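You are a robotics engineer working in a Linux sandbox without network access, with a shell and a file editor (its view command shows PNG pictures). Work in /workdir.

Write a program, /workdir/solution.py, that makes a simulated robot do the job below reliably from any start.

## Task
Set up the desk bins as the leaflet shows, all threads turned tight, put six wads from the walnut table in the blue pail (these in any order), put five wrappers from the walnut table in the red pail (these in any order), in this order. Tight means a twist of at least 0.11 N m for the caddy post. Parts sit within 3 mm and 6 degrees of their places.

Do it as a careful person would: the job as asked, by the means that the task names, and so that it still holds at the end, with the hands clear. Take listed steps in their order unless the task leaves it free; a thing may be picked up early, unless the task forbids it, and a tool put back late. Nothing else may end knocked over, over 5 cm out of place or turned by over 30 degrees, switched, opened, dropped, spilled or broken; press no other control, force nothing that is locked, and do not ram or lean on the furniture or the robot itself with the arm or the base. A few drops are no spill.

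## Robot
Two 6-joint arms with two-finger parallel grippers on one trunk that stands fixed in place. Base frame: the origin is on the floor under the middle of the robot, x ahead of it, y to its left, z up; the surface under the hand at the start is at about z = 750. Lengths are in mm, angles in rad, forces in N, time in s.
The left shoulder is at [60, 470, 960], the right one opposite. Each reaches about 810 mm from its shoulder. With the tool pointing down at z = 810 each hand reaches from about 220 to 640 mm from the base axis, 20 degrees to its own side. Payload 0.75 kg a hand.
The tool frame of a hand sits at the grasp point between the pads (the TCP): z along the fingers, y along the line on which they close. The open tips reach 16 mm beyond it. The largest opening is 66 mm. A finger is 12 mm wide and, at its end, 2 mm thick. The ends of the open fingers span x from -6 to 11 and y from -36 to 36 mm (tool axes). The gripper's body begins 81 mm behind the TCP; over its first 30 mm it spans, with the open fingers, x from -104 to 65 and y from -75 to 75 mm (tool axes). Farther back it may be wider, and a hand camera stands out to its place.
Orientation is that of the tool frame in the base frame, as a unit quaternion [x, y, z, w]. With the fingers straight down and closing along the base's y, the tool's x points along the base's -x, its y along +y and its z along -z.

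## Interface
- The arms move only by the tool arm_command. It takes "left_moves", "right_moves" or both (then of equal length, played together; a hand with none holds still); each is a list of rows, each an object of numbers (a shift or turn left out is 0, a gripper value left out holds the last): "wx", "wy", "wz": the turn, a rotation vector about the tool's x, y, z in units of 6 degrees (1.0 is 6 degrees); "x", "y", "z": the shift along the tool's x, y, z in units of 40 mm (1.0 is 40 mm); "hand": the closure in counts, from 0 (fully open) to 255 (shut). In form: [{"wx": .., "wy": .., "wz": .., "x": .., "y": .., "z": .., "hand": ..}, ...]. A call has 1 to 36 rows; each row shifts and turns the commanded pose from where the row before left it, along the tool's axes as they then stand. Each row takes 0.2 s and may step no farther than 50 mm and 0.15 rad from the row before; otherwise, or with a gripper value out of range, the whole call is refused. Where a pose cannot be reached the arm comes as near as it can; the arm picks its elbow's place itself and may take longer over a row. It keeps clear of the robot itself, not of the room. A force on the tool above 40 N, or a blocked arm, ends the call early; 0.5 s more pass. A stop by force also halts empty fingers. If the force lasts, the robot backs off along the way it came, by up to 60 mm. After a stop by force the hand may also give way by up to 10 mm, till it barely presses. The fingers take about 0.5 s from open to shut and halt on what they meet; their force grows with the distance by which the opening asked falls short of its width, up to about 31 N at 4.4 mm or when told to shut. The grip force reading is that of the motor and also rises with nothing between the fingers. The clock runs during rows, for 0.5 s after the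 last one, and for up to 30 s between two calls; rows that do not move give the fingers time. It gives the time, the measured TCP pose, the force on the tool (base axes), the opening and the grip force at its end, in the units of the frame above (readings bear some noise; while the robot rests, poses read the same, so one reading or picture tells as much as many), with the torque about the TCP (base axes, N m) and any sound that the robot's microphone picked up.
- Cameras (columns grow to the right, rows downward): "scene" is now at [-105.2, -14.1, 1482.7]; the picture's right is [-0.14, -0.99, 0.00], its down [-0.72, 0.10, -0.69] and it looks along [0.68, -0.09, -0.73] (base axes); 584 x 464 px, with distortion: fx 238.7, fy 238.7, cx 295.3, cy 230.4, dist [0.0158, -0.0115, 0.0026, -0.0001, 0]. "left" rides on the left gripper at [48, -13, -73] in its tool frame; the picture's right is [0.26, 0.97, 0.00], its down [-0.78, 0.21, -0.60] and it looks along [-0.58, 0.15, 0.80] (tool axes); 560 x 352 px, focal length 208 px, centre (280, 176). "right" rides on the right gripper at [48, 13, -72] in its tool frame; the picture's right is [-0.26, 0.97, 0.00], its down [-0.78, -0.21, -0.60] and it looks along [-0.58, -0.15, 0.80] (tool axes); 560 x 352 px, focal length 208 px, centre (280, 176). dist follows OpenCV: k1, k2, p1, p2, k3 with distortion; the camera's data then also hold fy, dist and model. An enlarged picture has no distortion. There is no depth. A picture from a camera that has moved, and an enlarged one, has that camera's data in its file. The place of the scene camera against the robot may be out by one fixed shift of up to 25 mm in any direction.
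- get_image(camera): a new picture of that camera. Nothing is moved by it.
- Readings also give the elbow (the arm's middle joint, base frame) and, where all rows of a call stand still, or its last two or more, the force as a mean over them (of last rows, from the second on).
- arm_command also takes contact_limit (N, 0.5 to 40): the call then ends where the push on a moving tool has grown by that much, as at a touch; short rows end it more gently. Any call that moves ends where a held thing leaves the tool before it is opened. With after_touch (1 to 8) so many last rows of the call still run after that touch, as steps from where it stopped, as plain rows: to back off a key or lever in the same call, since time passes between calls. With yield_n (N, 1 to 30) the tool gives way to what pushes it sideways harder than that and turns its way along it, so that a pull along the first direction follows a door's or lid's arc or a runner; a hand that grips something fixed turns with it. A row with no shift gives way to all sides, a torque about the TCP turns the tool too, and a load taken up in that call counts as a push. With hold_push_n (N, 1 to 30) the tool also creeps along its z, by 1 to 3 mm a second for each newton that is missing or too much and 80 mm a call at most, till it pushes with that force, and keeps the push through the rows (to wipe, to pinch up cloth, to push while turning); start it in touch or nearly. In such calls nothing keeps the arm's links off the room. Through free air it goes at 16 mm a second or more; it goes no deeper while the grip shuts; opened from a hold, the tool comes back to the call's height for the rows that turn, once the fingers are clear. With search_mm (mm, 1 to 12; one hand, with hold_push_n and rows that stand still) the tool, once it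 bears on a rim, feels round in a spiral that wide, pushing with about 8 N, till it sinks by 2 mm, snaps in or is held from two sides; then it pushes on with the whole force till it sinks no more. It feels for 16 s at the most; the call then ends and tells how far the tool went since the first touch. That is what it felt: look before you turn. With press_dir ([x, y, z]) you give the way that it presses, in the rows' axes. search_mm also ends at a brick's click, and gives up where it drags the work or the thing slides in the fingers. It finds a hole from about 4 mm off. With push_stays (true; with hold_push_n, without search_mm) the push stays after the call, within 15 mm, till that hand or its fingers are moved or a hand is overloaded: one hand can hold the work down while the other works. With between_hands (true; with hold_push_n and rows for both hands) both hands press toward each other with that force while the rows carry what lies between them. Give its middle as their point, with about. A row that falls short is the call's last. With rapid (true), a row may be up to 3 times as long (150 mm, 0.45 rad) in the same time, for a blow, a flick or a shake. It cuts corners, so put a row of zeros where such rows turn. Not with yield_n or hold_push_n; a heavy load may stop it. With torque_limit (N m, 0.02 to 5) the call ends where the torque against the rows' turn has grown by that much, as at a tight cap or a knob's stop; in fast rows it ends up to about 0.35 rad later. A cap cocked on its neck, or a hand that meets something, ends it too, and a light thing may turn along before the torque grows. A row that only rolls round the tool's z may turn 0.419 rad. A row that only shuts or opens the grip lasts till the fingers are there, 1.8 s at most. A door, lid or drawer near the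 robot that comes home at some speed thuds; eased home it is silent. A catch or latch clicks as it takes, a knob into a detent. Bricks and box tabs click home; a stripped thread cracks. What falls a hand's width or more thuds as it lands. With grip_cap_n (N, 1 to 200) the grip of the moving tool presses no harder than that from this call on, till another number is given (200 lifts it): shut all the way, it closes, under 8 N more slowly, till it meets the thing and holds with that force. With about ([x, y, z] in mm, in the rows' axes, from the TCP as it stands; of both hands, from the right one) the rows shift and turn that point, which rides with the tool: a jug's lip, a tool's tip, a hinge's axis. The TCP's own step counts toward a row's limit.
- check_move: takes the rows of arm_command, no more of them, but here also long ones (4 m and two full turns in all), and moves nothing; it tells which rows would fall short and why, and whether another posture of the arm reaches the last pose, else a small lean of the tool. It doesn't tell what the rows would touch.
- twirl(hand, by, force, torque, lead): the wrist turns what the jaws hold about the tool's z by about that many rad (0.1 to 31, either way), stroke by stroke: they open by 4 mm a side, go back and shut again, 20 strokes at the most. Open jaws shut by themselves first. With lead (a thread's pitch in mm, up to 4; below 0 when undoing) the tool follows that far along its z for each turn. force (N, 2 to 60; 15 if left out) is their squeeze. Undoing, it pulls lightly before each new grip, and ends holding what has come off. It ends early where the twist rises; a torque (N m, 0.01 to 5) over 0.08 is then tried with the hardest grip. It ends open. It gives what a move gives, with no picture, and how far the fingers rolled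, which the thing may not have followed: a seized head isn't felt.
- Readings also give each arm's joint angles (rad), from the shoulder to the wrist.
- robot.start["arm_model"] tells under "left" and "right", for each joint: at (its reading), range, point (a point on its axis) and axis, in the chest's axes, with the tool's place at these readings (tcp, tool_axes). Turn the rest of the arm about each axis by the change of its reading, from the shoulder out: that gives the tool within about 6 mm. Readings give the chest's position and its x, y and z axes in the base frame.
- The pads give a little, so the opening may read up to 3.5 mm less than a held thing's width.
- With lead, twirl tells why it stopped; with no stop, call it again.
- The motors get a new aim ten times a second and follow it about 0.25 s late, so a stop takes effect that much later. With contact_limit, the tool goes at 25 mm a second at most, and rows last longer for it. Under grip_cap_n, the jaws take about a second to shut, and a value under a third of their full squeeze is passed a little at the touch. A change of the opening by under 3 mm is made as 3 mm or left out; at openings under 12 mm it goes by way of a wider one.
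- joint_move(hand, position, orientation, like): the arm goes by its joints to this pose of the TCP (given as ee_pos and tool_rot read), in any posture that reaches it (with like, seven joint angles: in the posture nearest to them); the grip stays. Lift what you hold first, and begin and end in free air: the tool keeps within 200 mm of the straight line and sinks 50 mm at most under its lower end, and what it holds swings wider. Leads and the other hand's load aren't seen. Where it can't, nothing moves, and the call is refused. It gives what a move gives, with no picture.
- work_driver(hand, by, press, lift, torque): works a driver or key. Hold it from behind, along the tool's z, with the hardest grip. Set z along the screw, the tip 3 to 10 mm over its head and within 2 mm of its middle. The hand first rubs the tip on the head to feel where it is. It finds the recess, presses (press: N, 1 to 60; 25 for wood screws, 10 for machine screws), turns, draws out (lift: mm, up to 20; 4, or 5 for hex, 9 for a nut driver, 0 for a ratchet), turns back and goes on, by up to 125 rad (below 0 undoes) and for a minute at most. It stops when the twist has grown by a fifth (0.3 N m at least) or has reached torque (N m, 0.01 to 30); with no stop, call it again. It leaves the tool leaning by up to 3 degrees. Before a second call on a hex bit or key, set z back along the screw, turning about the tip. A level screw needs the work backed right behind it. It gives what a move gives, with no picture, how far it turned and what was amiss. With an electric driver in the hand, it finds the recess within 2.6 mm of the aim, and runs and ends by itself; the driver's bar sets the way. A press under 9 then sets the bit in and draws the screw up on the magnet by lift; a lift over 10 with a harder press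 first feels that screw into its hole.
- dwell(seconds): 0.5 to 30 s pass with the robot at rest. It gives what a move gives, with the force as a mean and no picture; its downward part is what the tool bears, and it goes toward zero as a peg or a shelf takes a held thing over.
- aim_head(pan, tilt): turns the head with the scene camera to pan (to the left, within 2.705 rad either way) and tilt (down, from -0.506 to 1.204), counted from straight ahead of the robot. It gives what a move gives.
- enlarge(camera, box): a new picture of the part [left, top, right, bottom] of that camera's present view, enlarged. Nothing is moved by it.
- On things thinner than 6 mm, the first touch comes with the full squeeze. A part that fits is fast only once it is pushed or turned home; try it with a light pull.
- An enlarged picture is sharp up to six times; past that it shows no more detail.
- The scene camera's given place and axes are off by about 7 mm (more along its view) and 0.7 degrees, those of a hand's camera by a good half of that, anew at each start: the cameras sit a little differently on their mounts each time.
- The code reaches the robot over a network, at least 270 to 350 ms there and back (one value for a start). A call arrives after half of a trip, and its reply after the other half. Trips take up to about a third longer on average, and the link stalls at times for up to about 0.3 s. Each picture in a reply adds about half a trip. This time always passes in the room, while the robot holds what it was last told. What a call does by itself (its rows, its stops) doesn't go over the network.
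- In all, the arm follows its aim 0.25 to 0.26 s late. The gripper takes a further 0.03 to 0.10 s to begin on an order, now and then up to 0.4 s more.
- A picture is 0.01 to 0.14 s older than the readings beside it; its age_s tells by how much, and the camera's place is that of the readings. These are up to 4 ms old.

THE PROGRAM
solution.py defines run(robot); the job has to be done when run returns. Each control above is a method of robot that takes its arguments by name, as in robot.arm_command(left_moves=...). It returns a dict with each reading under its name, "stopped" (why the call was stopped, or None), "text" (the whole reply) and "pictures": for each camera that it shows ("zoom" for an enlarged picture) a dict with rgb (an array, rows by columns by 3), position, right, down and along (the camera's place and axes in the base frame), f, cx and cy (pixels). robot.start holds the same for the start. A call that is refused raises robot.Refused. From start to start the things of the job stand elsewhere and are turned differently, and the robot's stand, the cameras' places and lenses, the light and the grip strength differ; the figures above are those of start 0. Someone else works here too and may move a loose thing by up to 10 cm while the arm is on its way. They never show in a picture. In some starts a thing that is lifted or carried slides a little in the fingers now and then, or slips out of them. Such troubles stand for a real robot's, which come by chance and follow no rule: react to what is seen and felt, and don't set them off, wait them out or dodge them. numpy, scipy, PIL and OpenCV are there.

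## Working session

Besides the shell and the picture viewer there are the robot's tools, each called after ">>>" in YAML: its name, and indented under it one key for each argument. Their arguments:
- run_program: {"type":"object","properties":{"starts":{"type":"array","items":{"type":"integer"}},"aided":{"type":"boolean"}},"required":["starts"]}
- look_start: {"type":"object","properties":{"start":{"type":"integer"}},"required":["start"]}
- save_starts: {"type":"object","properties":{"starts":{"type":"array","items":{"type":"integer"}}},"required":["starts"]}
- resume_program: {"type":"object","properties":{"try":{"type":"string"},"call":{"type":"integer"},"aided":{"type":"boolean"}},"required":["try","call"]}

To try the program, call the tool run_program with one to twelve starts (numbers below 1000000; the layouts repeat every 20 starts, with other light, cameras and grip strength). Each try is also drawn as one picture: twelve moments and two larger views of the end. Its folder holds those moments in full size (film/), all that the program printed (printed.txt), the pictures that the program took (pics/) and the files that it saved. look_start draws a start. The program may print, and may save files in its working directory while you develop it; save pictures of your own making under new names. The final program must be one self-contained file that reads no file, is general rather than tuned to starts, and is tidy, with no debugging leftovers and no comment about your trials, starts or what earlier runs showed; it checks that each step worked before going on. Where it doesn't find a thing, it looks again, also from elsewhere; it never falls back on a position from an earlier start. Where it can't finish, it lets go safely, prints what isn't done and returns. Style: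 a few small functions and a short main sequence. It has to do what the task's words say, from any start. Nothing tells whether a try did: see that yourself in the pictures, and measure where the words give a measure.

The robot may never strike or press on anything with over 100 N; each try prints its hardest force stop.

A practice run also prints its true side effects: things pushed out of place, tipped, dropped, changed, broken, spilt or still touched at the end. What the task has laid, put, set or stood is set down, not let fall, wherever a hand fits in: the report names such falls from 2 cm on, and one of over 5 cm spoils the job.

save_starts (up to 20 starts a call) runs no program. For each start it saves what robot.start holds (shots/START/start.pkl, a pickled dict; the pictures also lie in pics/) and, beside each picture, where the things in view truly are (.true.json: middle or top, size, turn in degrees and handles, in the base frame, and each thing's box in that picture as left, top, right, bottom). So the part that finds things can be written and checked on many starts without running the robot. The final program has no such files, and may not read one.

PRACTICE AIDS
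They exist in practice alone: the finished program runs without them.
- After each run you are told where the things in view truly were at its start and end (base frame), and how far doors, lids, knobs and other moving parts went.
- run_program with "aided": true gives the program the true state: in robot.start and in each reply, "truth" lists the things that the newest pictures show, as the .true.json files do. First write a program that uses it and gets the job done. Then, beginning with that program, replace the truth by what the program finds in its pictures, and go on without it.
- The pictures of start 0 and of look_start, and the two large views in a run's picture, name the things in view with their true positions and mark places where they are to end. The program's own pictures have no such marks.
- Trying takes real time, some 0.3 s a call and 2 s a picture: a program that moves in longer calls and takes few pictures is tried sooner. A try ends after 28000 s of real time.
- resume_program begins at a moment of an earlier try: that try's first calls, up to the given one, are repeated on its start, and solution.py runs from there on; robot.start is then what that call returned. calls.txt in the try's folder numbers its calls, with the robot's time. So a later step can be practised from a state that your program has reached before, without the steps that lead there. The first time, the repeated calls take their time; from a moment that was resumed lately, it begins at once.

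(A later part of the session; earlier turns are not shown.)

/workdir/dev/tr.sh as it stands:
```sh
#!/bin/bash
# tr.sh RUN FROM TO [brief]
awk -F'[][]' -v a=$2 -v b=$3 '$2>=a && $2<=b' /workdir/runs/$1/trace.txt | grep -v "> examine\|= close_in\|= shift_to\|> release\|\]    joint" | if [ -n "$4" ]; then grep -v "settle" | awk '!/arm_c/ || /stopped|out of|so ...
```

>>> run_program:
  starts: [56,59,60,61,63,58,57,54]
  aided: true

```text
start 56: the program ran to its end; ended at 802 s after 442 calls; force stops 0; side effects: none; picture: runs/064_start56/film.png
truly, at the start (base frame, mm): bin caddy middle [578.0, -4.0, 765.0], turned -92.0 degrees; blue pail middle [613.0, 228.0, 810.0], turned -84.0 degrees; blue sign middle [339.0, -352.0, 779.0], turned -93.0 degrees; red pail middle [612.0, -289.0, 810.0], turned -5.0 degrees; red sign middle [304.0, -350.0, 779.0], turned -93.0 degrees; caddy post middle [374.0, -353.0, 834.0], turned 87.0 degrees; carrying knob middle [460.0, 440.0, 767.0], turned 117.0 degrees; yellow pail ring middle [780.0, 423.0, 758.0], turned -106.0 degrees; green pail ring middle [595.0, -478.0, 758.0], turned -75.0 degrees; wad middle [332.0, 330.0, 761.0], turned 63.0 degrees; wad middle [346.0, -442.0, 763.0], turned 155.0 degrees; wad middle [396.0, 112.0, 763.0], turned -31.0 degrees; wad middle [337.0, -55.0, 762.0], turned -136.0 degrees; wad middle [318.0, 238.0, 762.0], turned -4.0 degrees; wad middle [330.0, 24.0, 763.0], turned -64.0 degrees; wrapper middle [360.0, -214.0, 759.0], turned 109.0 degrees
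truly, at the end (base frame, mm): bin caddy middle [338.0, -1.0, 765.0], turned -90.0 degrees; blue pail middle [613.0, 228.0, 810.0], turned -84.0 degrees; blue sign middle [339.0, -352.0, 779.0], turned -93.0 degrees; red pail middle [612.0, -289.0, 810.0], turned -5.0 degrees; red sign middle [304.0, -350.0, 779.0], turned -93.0 degrees; caddy post middle [328.0, 52.0, 791.0], turned -144.0 degrees; carrying knob middle [460.0, 440.0, 767.0], turned 117.0 degrees; yellow pail ring middle [780.0, 423.0, 758.0], turned -106.0 degrees; green pail ring middle [595.0, -478.0, 758.0], turned -75.0 degrees; wad middle [355.0, 394.0, 763.0], turned 30.0 degrees; wad middle [269.0, 293.0, 762.0], turned -137.0 degrees; wad middle [400.0, 284.0, 763.0], turned -21.0 degrees; wad middle [332.0, 330.0, 761.0], turned 63.0 degrees; wad middle [318.0, 238.0, 762.0], turned -4.0 degrees; wrapper middle [498.0, -369.0, 760.0], turned -144.0 degrees; wrapper middle [283.0, -233.0, 759.0], turned 111.0 degrees
[162] trouble fetch_caddy 1 : the fingers met something on their way to the caddy
[208] trouble fetch_caddy 1 : the caddy is no longer where it was
[337] trouble screw_post : the fingers have lost the post
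[345] trouble screw_post : the post is no longer where it was
[361] trouble screw_post : the fingers missed the post
[370] trouble screw_post : the post is no longer where it was
[378] trouble screw_post : the post is no longer where it was
[386] trouble screw_post : the post is no longer where it was
[401] trouble screw_post : the fingers missed the post
[410] trouble screw_post : the post is no longer where it was
[418] trouble screw_post : the post is no longer where it was
[426] trouble screw_post : the post is no longer where it was
[434] trouble screw_post : the post is no longer where it was
[442] trouble screw_post : the post is no longer where it was
[442] FAILED attempt Trouble(Trouble('the post is no longer where it was'))

start 59: the program ran to its end; ended at 1774 s after 1050 calls; force stops 0; side effects: none; picture: runs/064_start59/film.png
truly, at the start (base frame, mm): bin caddy middle [549.0, -165.0, 765.0], turned -93.0 degrees; blue pail middle [634.0, 78.0, 810.0], turned -163.0 degrees; blue sign middle [445.0, -542.0, 779.0], turned -100.0 degrees; red pail middle [667.0, -406.0, 810.0], turned -78.0 degrees; red sign middle [411.0, -536.0, 779.0], turned -100.0 degrees; caddy post middle [480.0, -548.0, 834.0], turned 80.0 degrees; carrying knob middle [311.0, 253.0, 767.0], turned 12.0 degrees; yellow pail ring middle [720.0, 292.0, 758.0], turned -65.0 degrees; green pail ring middle [664.0, -601.0, 758.0], turned -129.0 degrees; wad middle [353.0, -372.0, 762.0], turned 125.0 degrees; wad middle [346.0, -266.0, 763.0], turned -19.0 degrees; wad middle [337.0, -587.0, 763.0], turned -158.0 degrees; wad middle [490.0, 124.0, 762.0], turned -113.0 degrees; wad middle [415.0, -152.0, 763.0], turned -15.0 degrees; wad middle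 [545.0, 405.0, 761.0], turned -171.0 degrees; wrapper middle [348.0, -488.0, 760.0], turned 87.0 degrees
truly, at the end (base frame, mm): bin caddy middle [351.0, -15.0, 765.0], turned -91.0 degrees; blue pail middle [367.0, 67.0, 818.0], turned -93.0 degrees; blue sign middle [292.0, 66.0, 779.0], turned -91.0 degrees; red pail middle [363.0, -96.0, 818.0], turned -89.0 degrees; red sign middle [289.0, -92.0, 779.0], turned -91.0 degrees; caddy post middle [365.0, -15.0, 842.0], turned 89.0 degrees; carrying knob middle [365.0, -15.0, 923.0], turned 101.0 degrees; yellow pail ring middle [367.0, 67.0, 874.0], turned -130.0 degrees; green pail ring middle [363.0, -96.0, 874.0], turned 108.0 degrees; blue pail top [367.0, 67.0, 762.0], turned -93.0 degrees; wad middle [353.0, 97.0, 780.0], turned -113.0 degrees; wad middle [336.0, 63.0, 777.0], turned 87.0 degrees; wad middle [384.0, 93.0, 780.0], turned 123.0 degrees; wad middle [367.0, 65.0, 791.0], turned 119.0 degrees; wad middle [401.0, 63.0, 780.0], turned -96.0 degrees; wrapper middle [345.0, -117.0, 770.0], turned -44.0 degrees
[562] trouble mount green ring . : the green ring does not go into its place
[655] trouble mount green ring . : the green ring does not go into its place
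[1050] DONE

start 60: the program ran to its end; ended at 1462 s after 890 calls; force stops 0; side effects: bins red ring is still touched; picture: runs/064_start60/film.png
truly, at the start (base frame, mm): bin caddy middle [580.0, -99.0, 765.0], turned -88.0 degrees; blue pail middle [664.0, 139.0, 810.0], turned 90.0 degrees; blue sign middle [516.0, -536.0, 779.0], turned -112.0 degrees; red pail middle [629.0, -343.0, 810.0], turned 171.0 degrees; red sign middle [484.0, -523.0, 779.0], turned -112.0 degrees; caddy post middle [549.0, -549.0, 834.0], turned 68.0 degrees; carrying knob middle [599.0, 267.0, 767.0], turned -85.0 degrees; yellow pail ring middle [749.0, 300.0, 758.0], turned -24.0 degrees; green pail ring middle [684.0, -509.0, 758.0], turned 98.0 degrees; wad middle [388.0, -365.0, 763.0], turned -69.0 degrees; blue pail top [664.0, 139.0, 754.0], turned 90.0 degrees; wad middle [368.0, 16.0, 763.0], turned -30.0 degrees; wad middle [478.0, -347.0, 763.0], turned -31.0 degrees; wad middle [297.0, -339.0, 762.0], turned -31.0 degrees; wad middle [430.0, 150.0, 761.0], turned -76.0 degrees; wad middle [348.0, 145.0, 762.0], turned 12.0 degrees
truly, at the end (base frame, mm): bin caddy middle [350.0, 0.0, 765.0], turned -93.0 degrees; blue pail middle [369.0, 81.0, 818.0], turned -93.0 degrees; blue sign middle [514.0, -536.0, 779.0], turned -112.0 degrees; red pail middle [343.0, -70.0, 824.0], turned -92.0 degrees; red sign middle [482.0, -522.0, 779.0], turned -112.0 degrees; caddy post middle [364.0, -1.0, 842.0], turned 165.0 degrees; carrying knob middle [364.0, -1.0, 923.0], turned -148.0 degrees; yellow pail ring middle [369.0, 81.0, 874.0], turned -22.0 degrees; green pail ring middle [358.0, -92.0, 904.0], turned 92.0 degrees; wad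 middle [331.0, 331.0, 762.0], turned 12.0 degrees; blue pail top [369.0, 81.0, 762.0], turned -93.0 degrees; wad middle [287.0, 266.0, 763.0], turned 16.0 degrees; wad middle [367.0, 271.0, 761.0], turned -44.0 degrees; wad middle [297.0, -339.0, 762.0], turned -31.0 degrees; wad middle [388.0, -365.0, 763.0], turned -69.0 degrees; wrapper middle [384.0, -573.0, 759.0], turned -64.0 degrees
[647] trouble mount green ring . : the red pail is no longer where it was
[661] trouble mount green ring . : the red pail is no longer where it was
[697] trouble mount green ring . : the red pail is no longer where it was
[711] trouble mount green ring . : the red pail is no longer where it was
[725] trouble mount green ring . : the red pail is no longer where it was
[761] trouble mount green ring . : the red pail is no longer where it was
[775] trouble mount green ring . : the red pail is no longer where it was
[788] trouble mount green ring . : the red pail is no longer where it was
[823] trouble mount green ring . : the red pail is no longer where it was
[837] trouble mount green ring . : the red pail is no longer where it was
[851] trouble mount green ring . : the red pail is no longer where it was
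[890] trouble mount green ring . : the red pail is no longer where it was
[890] FAILED attempt Trouble(Trouble('the red pail is no longer where it was'))

start 61: the program ran to its end; ended at 485 s after 339 calls; force stops 0; side effects: none; picture: runs/064_start61/film.png
truly, at the start (base frame, mm): bin caddy middle [630.0, -90.0, 765.0], turned -87.0 degrees; blue pail middle [647.0, 147.0, 810.0], turned 8.0 degrees; blue sign middle [505.0, -569.0, 779.0], turned -84.0 degrees; red pail middle [661.0, -368.0, 810.0], turned 101.0 degrees; red sign middle [470.0, -573.0, 779.0], turned -84.0 degrees; caddy post middle [540.0, -565.0, 834.0], turned 96.0 degrees; carrying knob middle [424.0, 258.0, 767.0], turned 85.0 degrees; yellow pail ring middle [739.0, 331.0, 758.0], turned -157.0 degrees; green pail ring middle [768.0, -543.0, 758.0], turned 145.0 degrees; wad middle [474.0, -65.0, 763.0], turned -36.0 degrees; wad middle [375.0, -2.0, 763.0], turned 25.0 degrees; wad middle [491.0, -144.0, 762.0], turned 149.0 degrees; wad middle [420.0, 357.0, 761.0], turned -63.0 degrees; wad middle [477.0, -444.0, 763.0], turned -166.0 degrees; wad middle [394.0, -548.0, 762.0], turned 8.0 degrees; wrapper middle [467.0, 175.0, 760.0], turned 178.0 degrees
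truly, at the end (base frame, mm): bin caddy middle [630.0, -90.0, 765.0], turned -87.0 degrees; blue pail middle [647.0, 147.0, 810.0], turned 8.0 degrees; blue sign middle [505.0, -569.0, 779.0], turned -84.0 degrees; red pail middle [661.0, -368.0, 810.0], turned 101.0 degrees; red sign middle [470.0, -573.0, 779.0], turned -84.0 degrees; caddy post middle [540.0, -565.0, 834.0], turned 96.0 degrees; carrying knob middle [424.0, 258.0, 767.0], turned 85.0 degrees; yellow pail ring middle [739.0, 331.0, 758.0], turned -157.0 degrees; green pail ring middle [768.0, -543.0, 758.0], turned 145.0 degrees; wad middle [326.0, 331.0, 763.0], turned 114.0 degrees; wad middle [284.0, 273.0, 763.0], turned -126.0 degrees; wad middle [411.0, -256.0, 762.0], turned 149.0 degrees; wad middle [420.0, 357.0, 761.0], turned -63.0 degrees; wad middle [477.0, -444.0, 763.0], turned -166.0 degrees; wad middle [394.0, -548.0, 762.0], turned 8.0 degrees; wrapper middle [336.0, -333.0, 760.0], turned 23.0 degrees
[152] trouble fetch_caddy 1 : the wrapper has slipped out of the fingers
[217] trouble fetch_caddy 1 : the fingers missed the wrapper
[231] trouble fetch_caddy 1 : the wrapper is in the caddy's way
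[243] trouble fetch_caddy 1 : the wrapper is in the caddy's way
[255] trouble fetch_caddy 1 : the wrapper is in the caddy's way
[267] trouble fetch_caddy 1 : the wrapper is in the caddy's way
[279] trouble fetch_caddy 1 : the wrapper is in the caddy's way
[291] trouble fetch_caddy 1 : the wrapper is in the caddy's way
[303] trouble fetch_caddy 1 : the wrapper is in the caddy's way
[315] trouble fetch_caddy 1 : the wrapper is in the caddy's way
[327] trouble fetch_caddy 1 : the wrapper is in the caddy's way
[339] trouble fetch_caddy 1 : the wrapper is in the caddy's way
[339] FAILED attempt Trouble(Trouble("the wrapper is in the caddy's way"))

start 63: the program ran to its end; ended at 1606 s after 937 calls; force stops 0; side effects: none; picture: runs/064_start63/film.png
truly, at the start (base frame, mm): bin caddy middle [616.0, 103.0, 765.0], turned -85.0 degrees; blue pail middle [640.0, 370.0, 810.0], turned -84.0 degrees; blue sign middle [485.0, -315.0, 779.0], turned -90.0 degrees; red pail middle [687.0, -163.0, 810.0], turned -101.0 degrees; red sign middle [450.0, -315.0, 779.0], turned -90.0 degrees; caddy post middle [520.0, -315.0, 834.0], turned 90.0 degrees; carrying knob middle [575.0, 491.0, 767.0], turned -90.0 degrees; yellow pail ring middle [767.0, 570.0, 758.0], turned -134.0 degrees; green pail ring middle [687.0, -331.0, 758.0], turned -107.0 degrees; wad middle [535.0, 302.0, 763.0], turned -100.0 degrees; wad middle [294.0, 55.0, 763.0], turned 72.0 degrees; wad middle [569.0, -139.0, 763.0], turned -7.0 degrees; wad middle [386.0, 314.0, 762.0], turned 172.0 degrees; wad middle [435.0, 398.0, 761.0], turned -159.0 degrees; wad middle [274.0, -313.0, 762.0], turned -61.0 degrees; wrapper middle [448.0, 514.0, 760.0], turned -126.0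 degrees
truly, at the end (base frame, mm): bin caddy middle [344.0, -1.0, 765.0], turned -92.0 degrees; blue pail middle [361.0, 81.0, 818.0], turned -92.0 degrees; blue sign middle [286.0, 81.0, 779.0], turned -92.0 degrees; red pail middle [358.0, -80.0, 818.0], turned -91.0 degrees; red sign middle [281.0, -78.0, 779.0], turned -92.0 degrees; caddy post middle [358.0, -1.0, 842.0], turned -21.0 degrees; carrying knob middle [358.0, -1.0, 923.0], turned -120.0 degrees; yellow pail ring middle [361.0, 81.0, 874.0], turned 128.0 degrees; green pail ring middle [358.0, -80.0, 874.0], turned -109.0 degrees; wad middle [372.0, 62.0, 775.0], turned 156.0 degrees; blue pail top [361.0, 81.0, 762.0], turned -92.0 degrees; wad middle [353.0, 82.0, 795.0], turned 90.0 degrees; wad middle [346.0, 106.0, 773.0], turned -148.0 degrees; wad middle [381.0, 95.0, 777.0], turned -162.0 degrees; wad middle [329.0, 70.0, 778.0], turned -64.0 degrees; wad middle [377.0, 53.0, 807.0], turned -98.0 degrees
[937] DONE

start 58: the program ran to its end; ended at 1567 s after 987 calls; force stops 0; side effects: bins blue ring is still touched; picture: runs/064_start58/film.png
truly, at the start (base frame, mm): bin caddy middle [560.0, -64.0, 765.0], turned -92.0 degrees; blue pail middle [631.0, 233.0, 810.0], turned 83.0 degrees; blue sign middle [445.0, -480.0, 779.0], turned -77.0 degrees; red pail middle [595.0, -305.0, 810.0], turned -90.0 degrees; red sign middle [411.0, -488.0, 779.0], turned -77.0 degrees; caddy post middle [479.0, -472.0, 834.0], turned 103.0 degrees; carrying knob middle [519.0, 252.0, 767.0], turned -67.0 degrees; yellow pail ring middle [620.0, 456.0, 758.0], turned 49.0 degrees; green pail ring middle [597.0, -489.0, 758.0], turned -82.0 degrees; wad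 middle [426.0, 99.0, 763.0], turned -164.0 degrees; wad middle [433.0, -66.0, 763.0], turned 93.0 degrees; wad middle [362.0, 340.0, 762.0], turned 39.0 degrees; wad middle [283.0, -421.0, 762.0], turned -67.0 degrees; wad middle [298.0, 70.0, 761.0], turned 0.0 degrees; wad middle [481.0, -327.0, 763.0], turned 105.0 degrees; wrapper middle [512.0, 158.0, 760.0], turned 11.0 degrees
truly, at the end (base frame, mm): bin caddy middle [351.0, 7.0, 765.0], turned -91.0 degrees; blue pail middle [405.0, 268.0, 803.0], turned -157.0 degrees; blue sign middle [444.0, -480.0, 779.0], turned -77.0 degrees; red pail middle [362.0, -71.0, 818.0], turned -93.0 degrees; red sign middle [410.0, -488.0, 779.0], turned -77.0 degrees; caddy post middle [365.0, 7.0, 842.0], turned 178.0 degrees; carrying knob middle [365.0, 7.0, 923.0], turned -97.0 degrees; yellow pail ring middle [372.0, 98.0, 903.0], turned 111.0 degrees; green pail ring middle [597.0, -489.0, 758.0], turned -82.0 degrees; wad middle [294.0, 313.0, 761.0], turned -1.0 degrees; blue pail top [399.0, 212.0, 799.0], turned -157.0 degrees; wad middle [351.0, 272.0, 763.0], turned -112.0 degrees; wad middle [339.0, 415.0, 763.0], turned -88.0 degrees; wad middle [283.0, -421.0, 762.0], turned -67.0 degrees; wad middle [357.0, 343.0, 762.0], turned 39.0 degrees; wad middle [481.0, -327.0, 763.0], turned 105.0 degrees
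[287] trouble fetch_caddy 1 : the caddy does not come to its place
[739] trouble mount yellow ring . : the blue pail is no longer where it was
[753] trouble mount yellow ring . : the blue pail is no longer where it was
[791] trouble mount yellow ring . : the blue pail is no longer where it was
[805] trouble mount yellow ring . : the blue pail is no longer where it was
[819] trouble mount yellow ring . : the blue pail is no longer where it was
[855] trouble mount yellow ring . : the blue pail is no longer where it was
[869] trouble mount yellow ring . : the blue pail is no longer where it was
[883] trouble mount yellow ring . : the blue pail is no longer where it was
[921] trouble mount yellow ring . : the blue pail is no longer where it was
[935] trouble mount yellow ring . : the blue pail is no longer where it was
[949] trouble mount yellow ring . : the blue pail is no longer where it was
[987] trouble mount yellow ring . : the blue pail is no longer where it was
[987] FAILED attempt Trouble(Trouble('the blue pail is no longer where it was'))

start 57: the program ran to its end; ended at 2470 s after 1597 calls; force stops 0; side effects: none; picture: runs/064_start57/film.png
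truly, at the start (base frame, mm): bin caddy middle [499.0, 137.0, 765.0], turned -75.0 degrees; blue pail middle [595.0, 380.0, 810.0], turned -86.0 degrees; blue sign middle [477.0, -309.0, 779.0], turned -101.0 degrees; red pail middle [595.0, -105.0, 810.0], turned -90.0 degrees; red sign middle [442.0, -302.0, 779.0], turned -101.0 degrees; caddy post middle [511.0, -315.0, 834.0], turned 79.0 degrees; carrying knob middle [439.0, 532.0, 767.0], turned 95.0 degrees; yellow pail ring middle [553.0, 655.0, 758.0], turned 162.0 degrees; green pail ring middle [620.0, -258.0, 758.0], turned -91.0 degrees; wad middle [735.0, 432.0, 761.0], turned -47.0 degrees; wad middle [477.0, -402.0, 763.0], turned -172.0 degrees; wad middle [422.0, -160.0, 762.0], turned 4.0 degrees; wad middle [376.0, -280.0, 763.0], turned 178.0 degrees; wad middle [559.0, 518.0, 762.0], turned 61.0 degrees; wad middle [360.0, 429.0, 763.0], turned -124.0 degrees; wrapper middle [442.0, 410.0, 760.0], turned -102.0 degrees
truly, at the end (base frame, mm): bin caddy middle [350.0, -1.0, 765.0], turned -90.0 degrees; blue pail middle [363.0, 79.0, 818.0], turned -88.0 degrees; blue sign middle [290.0, 78.0, 779.0], turned -90.0 degrees; red pail middle [365.0, -82.0, 818.0], turned -93.0 degrees; red sign middle [290.0, -81.0, 779.0], turned -90.0 degrees; caddy post middle [364.0, -1.0, 842.0], turned -15.0 degrees; carrying knob middle [364.0, -1.0, 923.0], turned -25.0 degrees; yellow pail ring middle [363.0, 79.0, 874.0], turned -59.0 degrees; green pail ring middle [365.0, -82.0, 874.0], turned -160.0 degrees; wad middle [383.0, 108.0, 800.0], turned -47.0 degrees; blue pail top [363.0, 79.0, 762.0], turned -88.0 degrees; wad middle [365.0, 68.0, 775.0], turned 155.0 degrees; wad middle [392.0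, 85.0, 780.0], turned 4.0 degrees; wrapper middle [384.0, -69.0, 784.0], turned 72.0 degrees; red pail top [365.0, -82.0, 762.0], turned -93.0 degrees; wrapper middle [359.0, -73.0, 771.0], turned 77.0 degrees
[504] trouble mount yellow ring . : the yellow ring does not go into its place
[604] trouble mount yellow ring . : the yellow ring does not go into its place
[724] trouble mount yellow ring . : the yellow ring does not go into its place
[819] trouble mount yellow ring . : the yellow ring does not go into its place
[917] trouble mount yellow ring . : the yellow ring does not go into its place
[1084] trouble mount green ring . : the green ring does not go into its place
[1176] trouble mount green ring . : the green ring does not go into its place
[1597] DONE

start 54: the program ran to its end; ended at 1653 s after 1019 calls; force stops 0; side effects: bins blue ring is still touched; picture: runs/064_start54/film.png
truly, at the start (base frame, mm): bin caddy middle [573.0, 38.0, 765.0], turned -92.0 degrees; blue pail middle [645.0, 327.0, 810.0], turned 91.0 degrees; blue sign middle [438.0, -366.0, 779.0], turned -84.0 degrees; red pail middle [560.0, -215.0, 810.0], turned -4.0 degrees; red sign middle [403.0, -370.0, 779.0], turned -84.0 degrees; caddy post middle [473.0, -362.0, 834.0], turned 96.0 degrees; carrying knob middle [351.0, 572.0, 767.0], turned 28.0 degrees; yellow pail ring middle [600.0, 507.0, 758.0], turned 136.0 degrees; green pail ring middle [776.0, -394.0, 758.0], turned -101.0 degrees; wad middle [300.0, 153.0, 763.0], turned -23.0 degrees; wad middle [591.0, -398.0, 763.0], turned 127.0 degrees; wad middle [424.0, -92.0, 763.0], turned -6.0 degrees; wad middle [416.0, -221.0, 762.0], turned 161.0 degrees; wad middle [418.0,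 202.0, 762.0], turned 58.0 degrees; wad middle [403.0, 474.0, 761.0], turned -167.0 degrees; wrapper middle [353.0, 360.0, 760.0], turned -68.0 degrees
truly, at the end (base frame, mm): bin caddy middle [352.0, -1.0, 765.0], turned -91.0 degrees; blue pail middle [465.0, 226.0, 803.0], turned -31.0 degrees; blue sign middle [436.0, -367.0, 779.0], turned -84.0 degrees; red pail middle [365.0, -84.0, 818.0], turned -91.0 degrees; red sign middle [401.0, -370.0, 779.0], turned -84.0 degrees; caddy post middle [366.0, -2.0, 842.0], turned -91.0 degrees; carrying knob middle [366.0, -2.0, 923.0], turned 27.0 degrees; yellow pail ring middle [366.0, 86.0, 910.0], turned -103.0 degrees; green pail ring middle [776.0, -394.0, 758.0], turned -101.0 degrees; wad middle [313.0, 294.0, 763.0], turned -24.0 degrees; blue pail top [438.0, 177.0, 798.0], turned -31.0 degrees; wad middle [415.0, 389.0, 762.0], turned 117.0 degrees; wad middle [330.0, 437.0, 763.0], turned -98.0 degrees; wad middle [416.0, -221.0, 762.0], turned 161.0 degrees; wad middle [403.0, 474.0, 761.0], turned -167.0 degrees; wrapper middle [334.0, -272.0, 760.0], turned -175.0 degrees
[303] trouble fetch_caddy 1 : the caddy does not come to its place
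[733] trouble owls_to_front 0.04 : the red pail's owl does not come to the front
[771] trouble mount yellow ring . : the blue pail is no longer where it was
[785] trouble mount yellow ring . : the blue pail is no longer where it was
[822] trouble mount yellow ring . : the blue pail is no longer where it was
[836] trouble mount yellow ring . : the blue pail is no longer where it was
[850] trouble mount yellow ring . : the blue pail is no longer where it was
[887] trouble mount yellow ring . : the blue pail is no longer where it was
[901] trouble mount yellow ring . : the blue pail is no longer where it was
[915] trouble mount yellow ring . : the blue pail is no longer where it was
[953] trouble mount yellow ring . : the blue pail is no longer where it was
[967] trouble mount yellow ring . : the blue pail is no longer where it was
[981] trouble mount yellow ring . : the blue pail is no longer where it was
[1019] trouble mount yellow ring . : the blue pail is no longer where it was
[1019] FAILED attempt Trouble(Trouble('the blue pail is no longer where it was'))
```

```bash
cd /workdir; grep -h "is_down" runs/064_start57/trace.txt | grep ring | head -14 | cut -c1-150; echo; grep -h "is_down" runs/064_start59/trace.txt | grep ring | head -16 | cut -c1-150; echo; grep -h "is_down" runs/059_start5[79]/trace.txt | grep ring | head -12 | cut -c1-150
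```

```text
[430]   is_down yellow ring False 12.9<10.5 [-0.2 -0.3 12.  -0.2  0.7  0. ] w 8.8
[444]   is_down yellow ring False 20.6<10.5 [ 5.3  1.9 15.8 -2.3  3.6  0.2] w 8.5
[458]   is_down yellow ring False 12.9<10.5 [ 1.8  1.1 12.7 -0.1  0.2 -0.2] w 6.5
[473]   is_down yellow ring False 14.1<10.5 [ 4.9  2.8 13.   1.  -0.3 -0.1] w 6.5
[486]   is_down yellow ring False 13.2<10.5 [ 4.2 -0.2 12.3  0.3 -0.6  0.1] w 6.5
[502]   is_down yellow ring False 14.1<10.5 [ 4.6  1.3 12.9  0.4 -1.1 -0.1] w 6.5
[525]   is_down yellow ring False 12.0<10.5 [ 3.6 -1.  11.1 -0.2 -0.8 -0.2] w 6.5
[541]   is_down yellow ring False 14.6<10.5 [ 5.  -1.7 13.2 -0.5 -1.1 -0.2] w 6.5
[557]   is_down yellow ring False 12.2<10.5 [ 3.3 -2.2 11.9  0.3 -0.1 -0.2] w 6.5
[573]   is_down yellow ring False 12.8<10.5 [ 4.1 -1.6 11.2 -0.  -1.5 -0.1] w 6.5
[588]   is_down yellow ring False 13.1<10.5 [ 3.6 -1.7 11.9 -0.4 -1.1 -0.2] w 6.5
[602]   is_down yellow ring False 12.5<10.5 [ 2.5 -3.1 12.3  0.2  0.1 -0.1] w 6.5
[648]   is_down yellow ring False 13.1<10.5 [ 6.7  0.3 11.6 -0.1 -1.4 -0.1] w 6.5
[663]   is_down yellow ring False 13.0<10.5 [ 7.  -0.7 11.8 -0.3 -1.1  0.1] w 6.5

[439]   is_down yellow ring True 6.1<10.5 [-0.3 -1.1  5.8 -0.1 -0.3  0.2] w 8.8
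[443]   is_down yellow ring True 2.7<9.0 [ 0.4 -1.2  2.4 -0.2  0.   0.3] w 8.6
[487]   is_down green ring False 64.2<10.5 [ 0.7  0.1 38.7 22.4 -5.9 -1.3] w 5.8
[501]   is_down green ring False 11.6<10.5 [ 0.1 -0.7 11.  -0.5 -0.3  0. ] w 5.8
[514]   is_down green ring False 13.2<10.5 [ 0.6 -0.1 12.9 -0.  -0.3  0.1] w 5.8
[529]   is_down green ring False 11.5<10.5 [ 0.3 -0.4 11.3  0.2  0.  -0.1] w 5.8
[544]   is_down green ring False 12.9<10.5 [ 0.2 -1.  12.7  0.  -0.2 -0. ] w 5.8
[560]   is_down green ring False 12.1<10.5 [-0.2 -1.  12.   0.  -0.  -0. ] w 5.8
[583]   is_down green ring False 13.1<10.5 [ 3.4  0.3 12.5  0.5  0.3  0.1] w 5.8
[597]   is_down green ring False 11.8<10.5 [ 4.6  0.4 10.7  0.4 -1.   0.3] w 5.8
[611]   is_down green ring False 14.7<10.5 [ 1.7  0.7 14.1  0.2  0.4 -0.1] w 5.9
[627]   is_down green ring False 12.3<10.5 [ 3.1  0.4 11.   0.7 -1.   0.3] w 5.6
[640]   is_down green ring False 12.3<10.5 [ 2.8 -0.4 11.5  0.3 -0.7  0.1] w 5.6
[653]   is_down green ring False 14.1<10.5 [ 1.8  0.9 13.2  0.6 -0.4  0.2] w 5.6
[698]   is_down green ring True 6.2<10.5 [ 0.6 -1.3  5.8  0.3  0.3  0. ] w 9.8
[702]   is_down green ring True 3.9<9.0 [ 1.5 -0.9  3.   0.8  0.1 -0.1] w 9.8

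[444]   is_down yellow ring True 4.2<10.5 [-0.1 -0.1  4.1  0.1  0.1  0.2] w 9.5
[448]   is_down yellow ring True 3.5<9.0 [ 0.7 -0.5  2.8 -0.4 -0.5  0.3] w 9.5
[493]   is_down green ring True 5.2<10.5 [-0.5 -1.   4.7 -0.3  0.1  0.1] w 8.8
[497]   is_down green ring True 3.3<9.0 [ 0.  -0.   2.8  0.1 -0.4 -0.2] w 8.8
[555]   is_down yellow ring True 5.4<10.5 [-0.6  0.1  4.7  0.4 -0.5  0.1] w 9.0
[559]   is_down yellow ring True 3.0<9.0 [-0.3 -1.7  2.5 -0.1 -0.4 -0. ] w 9.0
[604]   is_down green ring True 7.4<10.5 [-0.5 -0.4  6.7  0.6 -0.1  0. ] w 9.4
[608]   is_down green ring True 3.8<9.0 [ 0.3  0.1  3.   0.7 -0.1  0.1] w 9.4
```

```bash
cd /workdir && n=$(grep -n "STEP lay the yellow" runs/064_start57/trace.txt | head -1 | cut -d[ -f2 | cut -d] -f1); dev/tr.sh 064_start57 $n $((n+45)) | cut -c1-190
```

```text
[410] fit red pail <[366.3 -81.4 758. ] y-89.8 t0.0> d [ 1.4 -0.1 0. 0. 0. -0. ] share 0.98
[410] = sight_owl red pail -> True 0.0s
[410] checkpoint turn the owls to the front 410
[410] STEP lay the yellow ring on
[410] > pick_for yellow ring . left a(12, 4, 4)
[410] > close_in left yellow ring . <[-55. 17.1 18. ] y-105.0 t0.0>
[411] arm_c l n=1 p=[ 278.7 520.4 1076.6] F=[-1.1 -0.7 -0.3] w=66.0 T=-0.03 t=731.9
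[412] arm_c l n=10 p=[498.9 663.2 838.2] F=[-4.3 -1.4 -0.1] w=66.0 T=0.0 t=734.7
[413] fit yellow ring <[551.1 657.5 750. ] y0.0 t0.0> d [-1.6 -0.1 0. 0. 0. 0. ] share 0.67
[413] = examine left yellow ring -> True 0.0s
[414] arm_c l n=1 p=[501.4 664.4 837.7] F=[ 0.6 -0.5 1. ] w=34.0 T=0.02 t=736.4
[415] arm_c l n=4 p=[497.3 667.6 795. ] F=[-0.2 0.5 2.5] w=34.0 T=-0.01 t=738.0
[415] settle [-0.6 -1.3 0.3 -0. -0.1 -0.1] -> [-0.6 -1.3 0.3 -0. -0.1 -0.1] 0
[415] trim [0.0, 0.0] obs [0.68, -0.2]
[416] arm_c l n=5 {'contact_limit': 10} p=[499. 668.5 768. ] F=[-1. -1.3 1.8] w=34.0 T=-0.02 t=740.0
[417] arm_c l n=1 {'grip_cap_n': 200} p=[499.7 668.7 767.7] F=[-0.6 0.2 3.2] w=9.0 T=0.0 t=741.3
[418] arm_c l n=5 p=[498.9 668.7 778.6] F=[ 1.2 0.4 -3.3] w=9.0 T=0.04 t=743.1
[419] arm_c l n=30 p=[406.7 132.7 910.8] F=[0.1 0.1 0.8] w=8.8 T=0.02 t=750.1
[421] fit yellow ring <[366.3 91.3 893. ] y-119.3 t0.8> d [ 2.7 -0.9 0.2 -0.6 0.5 0. ] share 0.82
[423] fit caddy <[349.8 0.6 750. ] y-89.7 t0.0> d [-0. -0. 0. 0. 0. 0.] share 0.66
[425] fit blue pail <[362.8 78. 758. ] y-89.7 t0.0> d [-0.7 -2.7 0. -0. 0. -0. ] share 0.63
[426] arm_c l n=2 p=[403.3 117.4 901.8] F=[-1.7 1.8 1.4] w=8.8 T=0.01 t=754.5
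[426] settle [ 0.2 -0.5 -0.3 -0.3 -0. 0.1] -> [ 0.2 -0.5 -0.3 -0.3 -0. 0.1] 0
[426] trim [0.0, 0.0] obs [0.61, -0.45]
[427] arm_c l n=5 p=[404.7 118.5 894.1] F=[0.2 0.3 7.2] w=8.8 T=0.05 t=756.3
[428] arm_c l n=1 p=[405. 118.9 894.1] F=[-2.1 2.3 9.5] w=8.8 T=0.01 t=757.4
[430] fit yellow ring <[362.6 77.7 878. ] y-119.7 t0.8> d [-2.3 -1.4 2.6 -0.3 1.3 0. ] share 0.87
[430] is_down yellow ring False 12.9<10.5 [-0.2 -0.3 12. -0.2 0.7 0. ] w 8.8
[431] arm_c l n=5 p=[404.4 118.7 897.9] F=[ 0.7 -1. -2.4] w=8.8 T=0.01 t=760.2
[432] arm_c l n=5 p=[404. 129.2 908.4] F=[ 4.4 -4.7 -1. ] w=8.8 T=0.03 t=762.0
[434] fit yellow ring <[359.8 87.7 894.4] y-119.8 t1.1> d [-1.9 -1.5 2.3 -0.5 0.7 0. ] share 0.97
[436] fit caddy <[349.9 0.6 750. ] y-89.8 t0.0> d [ 0. -0. 0. 0. 0. -0.] share 0.64
[438] fit blue pail <[363.2 78. 758. ] y-89.8 t0.0> d [-0.3 -2.6 0. -0. 0. 0. ] share 0.69
[439] arm_c l n=2 p=[404.5 117.8 899.8] F=[-2.7 3.1 0. ] w=8.8 T=-0.02 t=766.2
[440] arm_c l n=11 p=[405.7 117.7 897.8] F=[ 1.9 -0.2 -0.6] w=8.8 T=-0.01 t=769.2
[440] settle [-1.4 -0.6 1. 0.3 -0. 0.1] -> [-0.1 -0.7 -1. 0. -0.1 -0.3] 1
[440] trim [-0.07, -0.01] obs [-0.06, -0.07]
[441] arm_c l n=5 p=[410.9 121.1 893.3] F=[ 1.9 0. 11. ] w=8.5 T=-0.05 t=771.1
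[442] arm_c l n=3 p=[410.9 122.3 893.1] F=[-1.2 3.5 10.6] w=8.5 T=0.0 t=772.5
[444] fit yellow ring <[367.8 80.3 878.3] y-119.2 t1.4> d [ 0.2 -1.2 0.3 -0.2 -0.7 0. ] share 0.51
[444] fit yellow ring <[367.2 79.9 881.8] y-119.1 t4.3> d [-0.4 -0.9 4.4 -2.2 4.2 0. ] share 0.97
[444] fit yellow ring <[367.2 79.9 881.8] y-119.3 t4.3> d [-2.3 1.1 4.5 6.2 12.8 0. ] share 0.98
[444] fit yellow ring <[367.2 79.9 881.8] y-119.0 t4.3> d [ 1.5 -2.7 3.7 -10.6 -4.3 0. ] share 0.97
[444] fit yellow ring <[367.2 79.9 881.8] y-119.5 t4.3> d [-4.4 3.1 4. 15.4 22. -0. ] share 0.98
[444] fit yellow ring <[367.2 79.9 881.9] y-118.8 t4.3> d [ 3.4 -4.5 2.3 -19.6 -13.7 0. ] share 0.98
[444] is_down yellow ring False 20.6<10.5 [ 5.3 1.9 15.8 -2.3 3.6 0.2] w 8.5
[445] arm_c l n=5 p=[408.1 121. 896.4] F=[ 5.3 -4. -1.5] w=6.5 T=0.0 t=775.6
[446] arm_c l n=4 p=[405. 132.8 907.3] F=[ 4.7 -5.7 -0.5] w=6.5 T=-0.02 t=777.2
[448] fit yellow ring <[360.6 92.7 897.7] y-119.5 t0.4> d [-1.1 0.8 6. -0.2 0. 0. ] share 0.20
[448] fit yellow ring <[359.5 91.4 916. ] y-118.5 t21.0> d [ -2. 0.4 24. -15.1 14.8 -0. ] share 1.00
[448] fit yellow ring <[363.6 92.5 907.1] y-118.2 t18.0> d [ 0.8 2.8 15.3 -3.2 22.3 0. ] share 0.43
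[448] fit yellow ring <[365.2 92.6 904.2] y-118.9 t23.8> d [ 5. 0.4 11.7 -24. 9.5 -0. ] share 0.79
[448] fit yellow ring <[366.5 93.7 905.5] y-116.8 t21.1> d [ 2.4 5.4 13.5 3.7 33.7 0. ] share 0.77
[448] fit yellow ring <[361.2 92.1 907.4] y-119.5 t22.8> d [ 2.4 -1.2 14. -30.6 0.9 0. ] share 0.51
[450] fit caddy <[349.8 0.6 750. ] y-89.7 t0.0> d [-0.1 -0. 0. 0. 0. 0. ] share 0.66
[452] fit blue pail <[364.5 78.3 758. ] y-89.7 t0.0> d [ 1.1 -2.3 -0. 0. 0. 0. ] share 0.76
[453] arm_c l n=4 p=[410.8 117.6 900.5] F=[-2.9 4.5 -0.8] w=6.5 T=0.01 t=782.1
[454] arm_c l n=11 p=[412.6 116.7 901.5] F=[ 1.1 -1.7 0.4] w=6.5 T=0.01 t=785.1
[454] settle [-1. 1. 0.8 -0.4 0.4 0. ] -> [ 0.8 0.1 1.7 -0.2 0.1 0.2] 1
[454] trim [-0.04, 0.22] obs [-0.1, 0.16]
[455] arm_c l n=6 p=[412.3 118.3 894.2] F=[-0.4 0.9 7.5] w=6.5 T=0.03 t=787.2
```

```bash
cd /workdir && grep "fit blue pail" runs/064_start57/trace.txt | awk -F'[][]' '$2>330 && $2<1000' | cut -c1-110 | awk 'NR<12 || NR%4==0'; W=620 dev/pic.py 064_start57:f421,f425,f430 2
```

```text
[333]   fit blue pail <[364.7  95.5 795.9] y-89.7 t0.7> d [ 0.4  1.3  0.4  0.3  0.  -0. ] share 0.80
[333]   fit blue pail <[364.9  95.7 795.8] y-89.7 t0.8> d [ 0.4  3.2  1.1  0.5 -0.2 -0. ] share 0.80
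[333]   fit blue pail <[364.8  95.7 795.8] y-88.9 t0.8> d [-16.6 -14.2  -0.6  -8.1   8.2   0. ] share 0.80
[333]   fit blue pail <[364.9  95.7 795.8] y-90.5 t0.8> d [17.5 20.2 -2.1  9.  -8.7 -0. ] share 0.81
[333]   fit blue pail <[402.1 129.1 798.9] y-84.6 t26.4> d [ 3.3  0.8 -5.1  0.6 -1.4 -0. ] share 0.24
[333]   fit blue pail <[366.7  92.2 794.4] y-91.8 t1.2> d [ 37.1  34.  -12.6  16.4 -18.8  -0. ] share 0.46
[343]   fit blue pail <[362.5  79.9 771.1] y-89.7 t0.3> d [-0.3 -1.5 -0.1  0.1 -0.  -0. ] share 0.92
[347]   fit blue pail <[364.1  78.6 758.3] y-89.9 t0.0> d [ 0.4 -1.5 -0.4  0.1  0.  -0. ] share 0.88
[357]   fit blue pail <[364.4  78.4 758. ] y-89.7 t0.0> d [ 0.9 -2.3  0.   0.   0.   0. ] share 0.93
[395]   fit blue pail <[364.4  78.4 758. ] y-89.8 t0.0> d [ 0.8 -2.3  0.   0.   0.   0. ] share 0.85
[425]   fit blue pail <[362.8  78.  758. ] y-89.7 t0.0> d [-0.7 -2.7  0.  -0.   0.  -0. ] share 0.63
[438]   fit blue pail <[363.2  78.  758. ] y-89.8 t0.0> d [-0.3 -2.6  0.  -0.   0.   0. ] share 0.69
[494]   fit blue pail <[364.7  78.2 758. ] y-89.7 t0.0> d [ 1.4 -2.1  0.  -0.  -0.  -0. ] share 0.80
[565]   fit blue pail <[366.1  81.4 758. ] y-89.8 t0.0> d [ 2.7  1.1  0.  -0.   0.  -0. ] share 0.72
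[656]   fit blue pail <[365.  80. 758.] y-89.7 t0.0> d [ 1.7 -0.2  0.   0.   0.   0. ] share 0.75
[716]   fit blue pail <[365.4  80.4 758. ] y-89.8 t0.0> d [ 2.   0.3  0.   0.   0.  -0. ] share 0.61
[782]   fit blue pail <[363.9  79.1 758. ] y-89.8 t0.0> d [ 0.4 -1.   0.   0.  -0.   0. ] share 0.75
[846]   fit blue pail <[364.4  79.8 758. ] y-89.8 t0.0> d [ 0.7 -0.2  0.   0.  -0.  -0. ] share 0.74
[908]   fit blue pail <[363.3  80.4 758. ] y-89.8 t0.0> d [-0.5  0.4 -0.   0.   0.  -0. ] share 0.73
```

View /tmp/m.png

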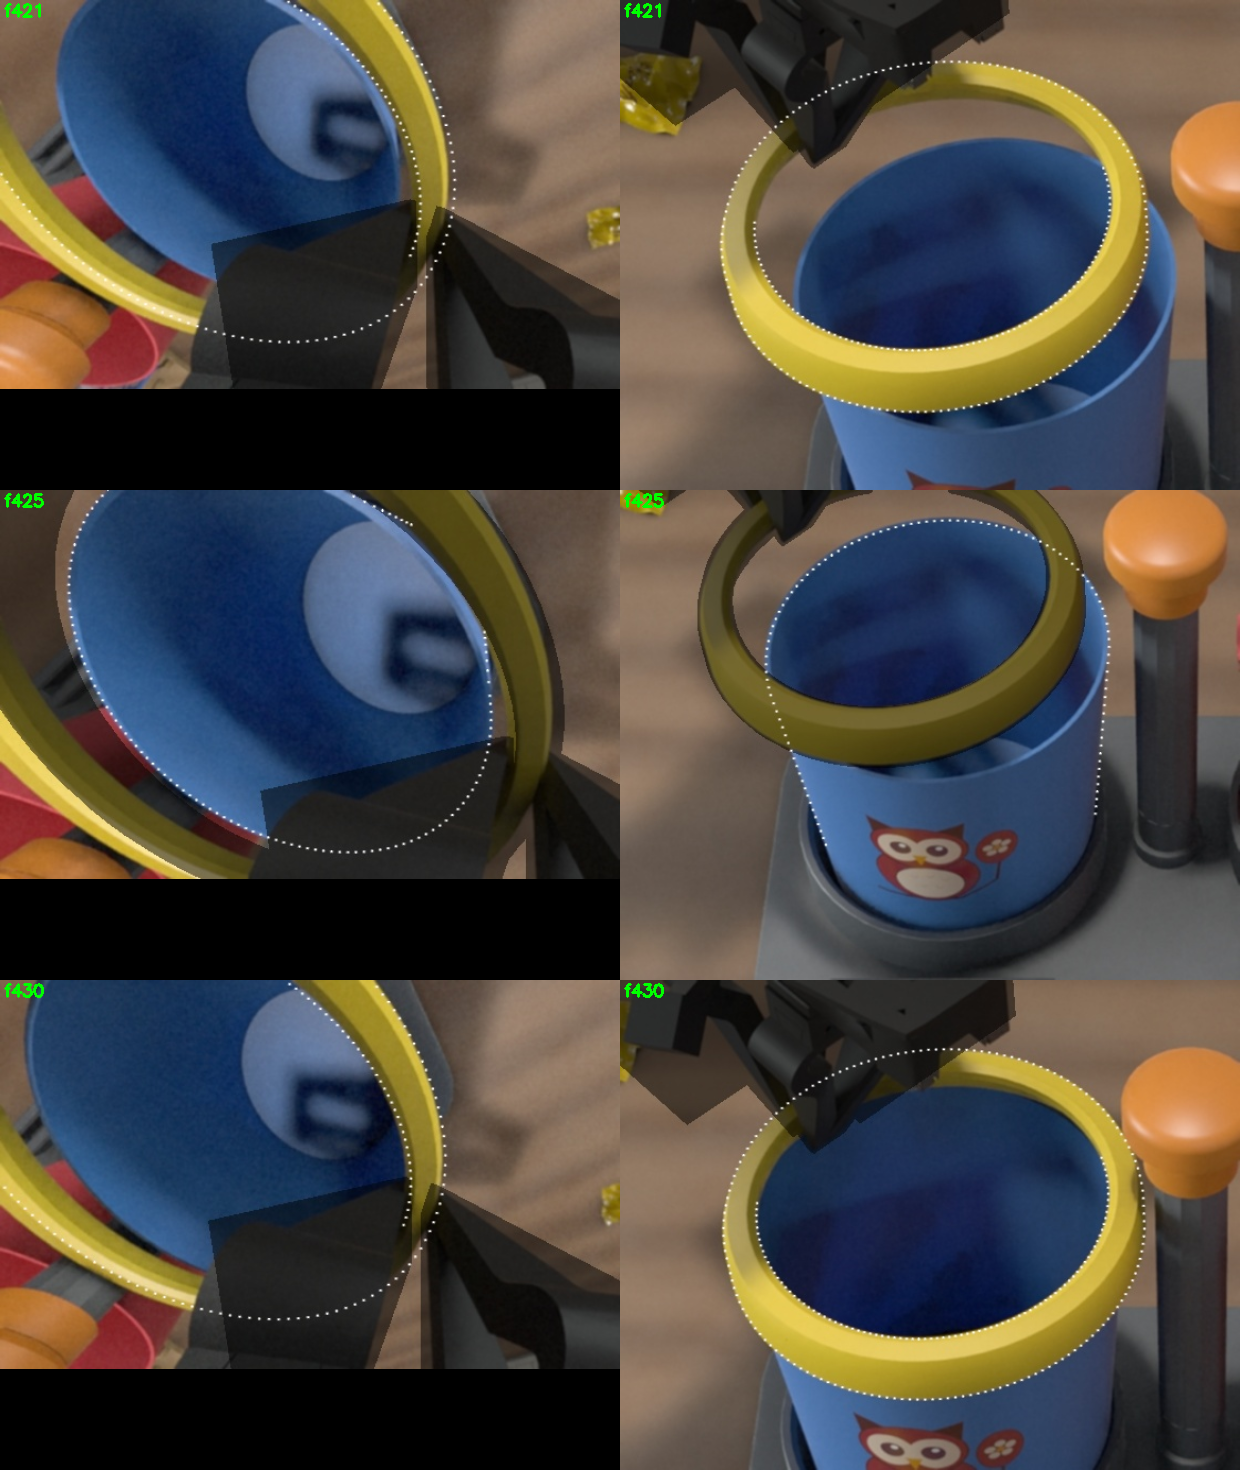

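```bash
cd /workdir && for d in runs/05[789]_start* runs/064_start*; do echo -n "${d:5} "; grep -h "is_down.*ring" $d/trace.txt | grep "<10.5" | awk '{printf "%s%s ",substr($3,1,1),substr($5,1,1)}' | cut -c1-70; echo; done | grep -v "^$" | paste - - | column -t -s$'\t' | cut -c1-170
```

```text
bash: column: command not found
```

```bash
cd /workdir && n=$(grep -n "STEP lay the yellow" runs/064_start58/trace.txt | head -1 | cut -d[ -f2 | cut -d] -f1); dev/tr.sh 064_start58 $((n+8)) 739 | grep -v "trim\|fit caddy" | cut -c1-150 | head -90
```

```text
[677] arm_c l n=5 p=[577. 495.2 779.5] F=[-0.6 -0.8 -2.8] w=8.6 T=-0.03 t=1161.4
[678] arm_c l n=25 p=[379.1 150.7 913.9] F=[ 0.6 -0.6 0.9] w=8.6 T=0.02 t=1167.4
[680] fit yellow ring <[366.4 99.6 897.2] y-60.5 t1.0> d [ 1. 1.1 1.6 -0.5 0.9 0. ] share 0.90
[684] fit blue pail <[367.8 86.1 758. ] y-90.9 t0.0> d [ 3.5 -0.3 0. 0. 0. -0. ] share 0.70
[685] arm_c l n=2 p=[380.5 137.1 900.7] F=[-3. 3.3 -0.2] w=8.6 T=-0.02 t=1172.0
[685] settle [-0.3 -0.8 -0.2 -0.2 0.3 0. ] -> [-0.3 -0.8 -0.2 -0.2 0.3 0. ] 0
[686] arm_c l n=5 p=[381.1 137.1 894.9] F=[-1.6 2.3 14.7] w=8.6 T=-0.08 t=1173.8
[687] arm_c l n=2 p=[381.1 137. 894.9] F=[-2.3 2.6 13.8] w=8.6 T=-0.08 t=1175.1
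[689] fit yellow ring <[368.1 86.7 878.7] y-61.4 t0.8> d [ 0.4 1.3 0.6 -0.5 0.7 0. ] share 0.90
[689] is_down yellow ring False 13.6<10.5 [ 0.4 0.6 12.7 -0.7 0.3 -0.5] w 8.6
[690] arm_c l n=5 p=[380.3 138.8 897.4] F=[ 0. 0.2 -3.2] w=8.6 T=0.02 t=1178.1
[691] arm_c l n=5 p=[382.1 150. 910.2] F=[ 4.1 -4.2 -1.4] w=8.6 T=-0.01 t=1179.9
[693] fit yellow ring <[368.7 99.8 893.3] y-61.1 t0.5> d [ 0.3 1.2 0.1 -0.6 0.3 0. ] share 0.87
[697] fit blue pail <[368. 85.7 758. ] y-90.9 t0.0> d [ 3.7 -0.6 0. 0. 0. -0. ] share 0.81
[698] arm_c l n=2 p=[379.4 138.3 900.9] F=[-3.8 3. -0.8] w=8.6 T=0.03 t=1184.5
[699] arm_c l n=11 p=[380.2 137.8 900.9] F=[ 2.1 -1.7 0.5] w=8.6 T=0.02 t=1187.6
[699] settle [-0.5 1.1 -0.3 0. 0.4 -0.1] -> [ 0.3 0.6 -0.4 -0. 0.1 0. ] 1
[700] arm_c l n=5 p=[380. 136.5 894.9] F=[-2. 1.8 15.4] w=8.6 T=-0.02 t=1189.4
[701] arm_c l n=2 p=[380.2 136.5 894.9] F=[-3.2 3.9 14.9] w=8.6 T=-0.13 t=1190.7
[703] fit yellow ring <[367.7 86.6 878.5] y-61.2 t0.9> d [ 0.8 1.3 0.8 -0.5 0. 0. ] share 0.88
[703] is_down yellow ring False 13.4<10.5 [ 0.9 0.8 12.5 -0.8 -0.4 -0.4] w 8.6
[704] arm_c l n=4 p=[379.8 137. 901.7] F=[-1.5 2.2 0.2] w=8.6 T=0.05 t=1193.7
[705] arm_c l n=4 p=[380.4 149. 910.1] F=[ 4.1 -4.5 -0.9] w=8.6 T=-0.01 t=1195.3
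[707] fit yellow ring <[367.4 98.7 892.4] y-60.9 t0.4> d [ 0.6 0.9 -0.5 -0.6 0. -0. ] share 0.88
[711] fit blue pail <[368.1 85.6 758. ] y-90.9 t0.0> d [ 3.7 -0.6 0. 0. 0. -0. ] share 0.75
[712] arm_c l n=2 p=[381.5 136.7 900.9] F=[-3.3 4.5 0.2] w=8.6 T=-0.01 t=1200.0
[713] arm_c l n=11 p=[382.2 137.6 901. ] F=[-1.4 1.6 0.1] w=8.6 T=0.03 t=1203.1
[713] settle [-1. -0.2 -0.6 0.1 0.2 -0.1] -> [-0.4 0.7 -0.6 0.2 0.1 0.2] 1
[714] arm_c l n=5 p=[383.8 135.8 895.4] F=[-1.1 2.3 12.2] w=8.6 T=-0.05 t=1204.9
[715] arm_c l n=2 p=[384.1 135.8 895.3] F=[-1. 1.4 16.4] w=8.6 T=-0.04 t=1206.2
[717] fit yellow ring <[371.2 86.4 882. ] y-61.2 t1.6> d [ 0.3 1.8 4.2 -1.2 1. -0. ] share 0.82
[717] is_down yellow ring False 17.7<10.5 [ 1.7 0.8 16. -1.4 0.7 -0.3] w 8.6
[718] arm_c l n=4 p=[382.8 135.8 898.5] F=[-3.2 2.9 -1.3] w=8.6 T=-0.04 t=1208.9
[719] arm_c l n=4 p=[383.4 147.8 908.4] F=[ 4.4 -4.6 -1.8] w=8.6 T=-0.05 t=1210.6
[721] fit yellow ring <[370.6 98.1 892.9] y-61.0 t1.2> d [ 0.7 0.7 -0.6 -1. 0.6 0. ] share 0.87
[725] fit blue pail <[366.5 85. 758. ] y-90.9 t0.0> d [ 1.9 -1.1 0. -0. 0. 0. ] share 0.70
[726] arm_c l n=2 p=[378.4 134.4 900.9] F=[-3.2 4.7 -0.9] w=8.3 T=0.02 t=1215.2
[727] arm_c l n=11 p=[380. 134.5 900.8] F=[-0.7 -0.3 -0.6] w=8.3 T=-0.01 t=1218.3
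[727] settle [-1. 0.6 0.3 0.1 0.1 -0.2] -> [ 0.6 0.7 0.2 0. 0. -0.1] 1
[728] arm_c l n=5 p=[380. 133.3 894.7] F=[-1. 2.1 10.1] w=8.3 T=-0.11 t=1220.2
[729] arm_c l n=2 p=[379.7 133.1 893. ] F=[-1. 1.4 11. ] w=8.3 T=-0.16 t=1221.4
[731] fit yellow ring <[366.8 84.5 875.9] y-61.6 t1.1> d [ 0.5 1.3 -0.4 -0.9 0.5 0. ] share 0.90
[731] is_down yellow ring False 11.2<10.5 [ 0.3 1. 9.9 -1.1 -0.1 -0.7] w 8.3
[732] arm_c l n=5 p=[377.6 132.7 898.2] F=[-0.8 1.1 -3.1] w=8.3 T=0.0 t=1224.4
[733] arm_c l n=4 p=[379.4 143.1 910.1] F=[ 3.7 -6. -0.7] w=8.6 T=-0.02 t=1226.1
[735] fit yellow ring <[366.5 93.9 892.6] y-61.5 t0.6> d [ 1. 1. -0.2 -0.6 0.3 0. ] share 0.90
[739] fit blue pail <[369.7 93. 758. ] y-90.9 t0.0> d [ 5.2 6.9 -0. -0. -0. -0. ] share 0.24
[739] ## trouble mount yellow ring . : the blue pail is no longer where it was
[739] checkpoint trouble 739
[739] > recover
```

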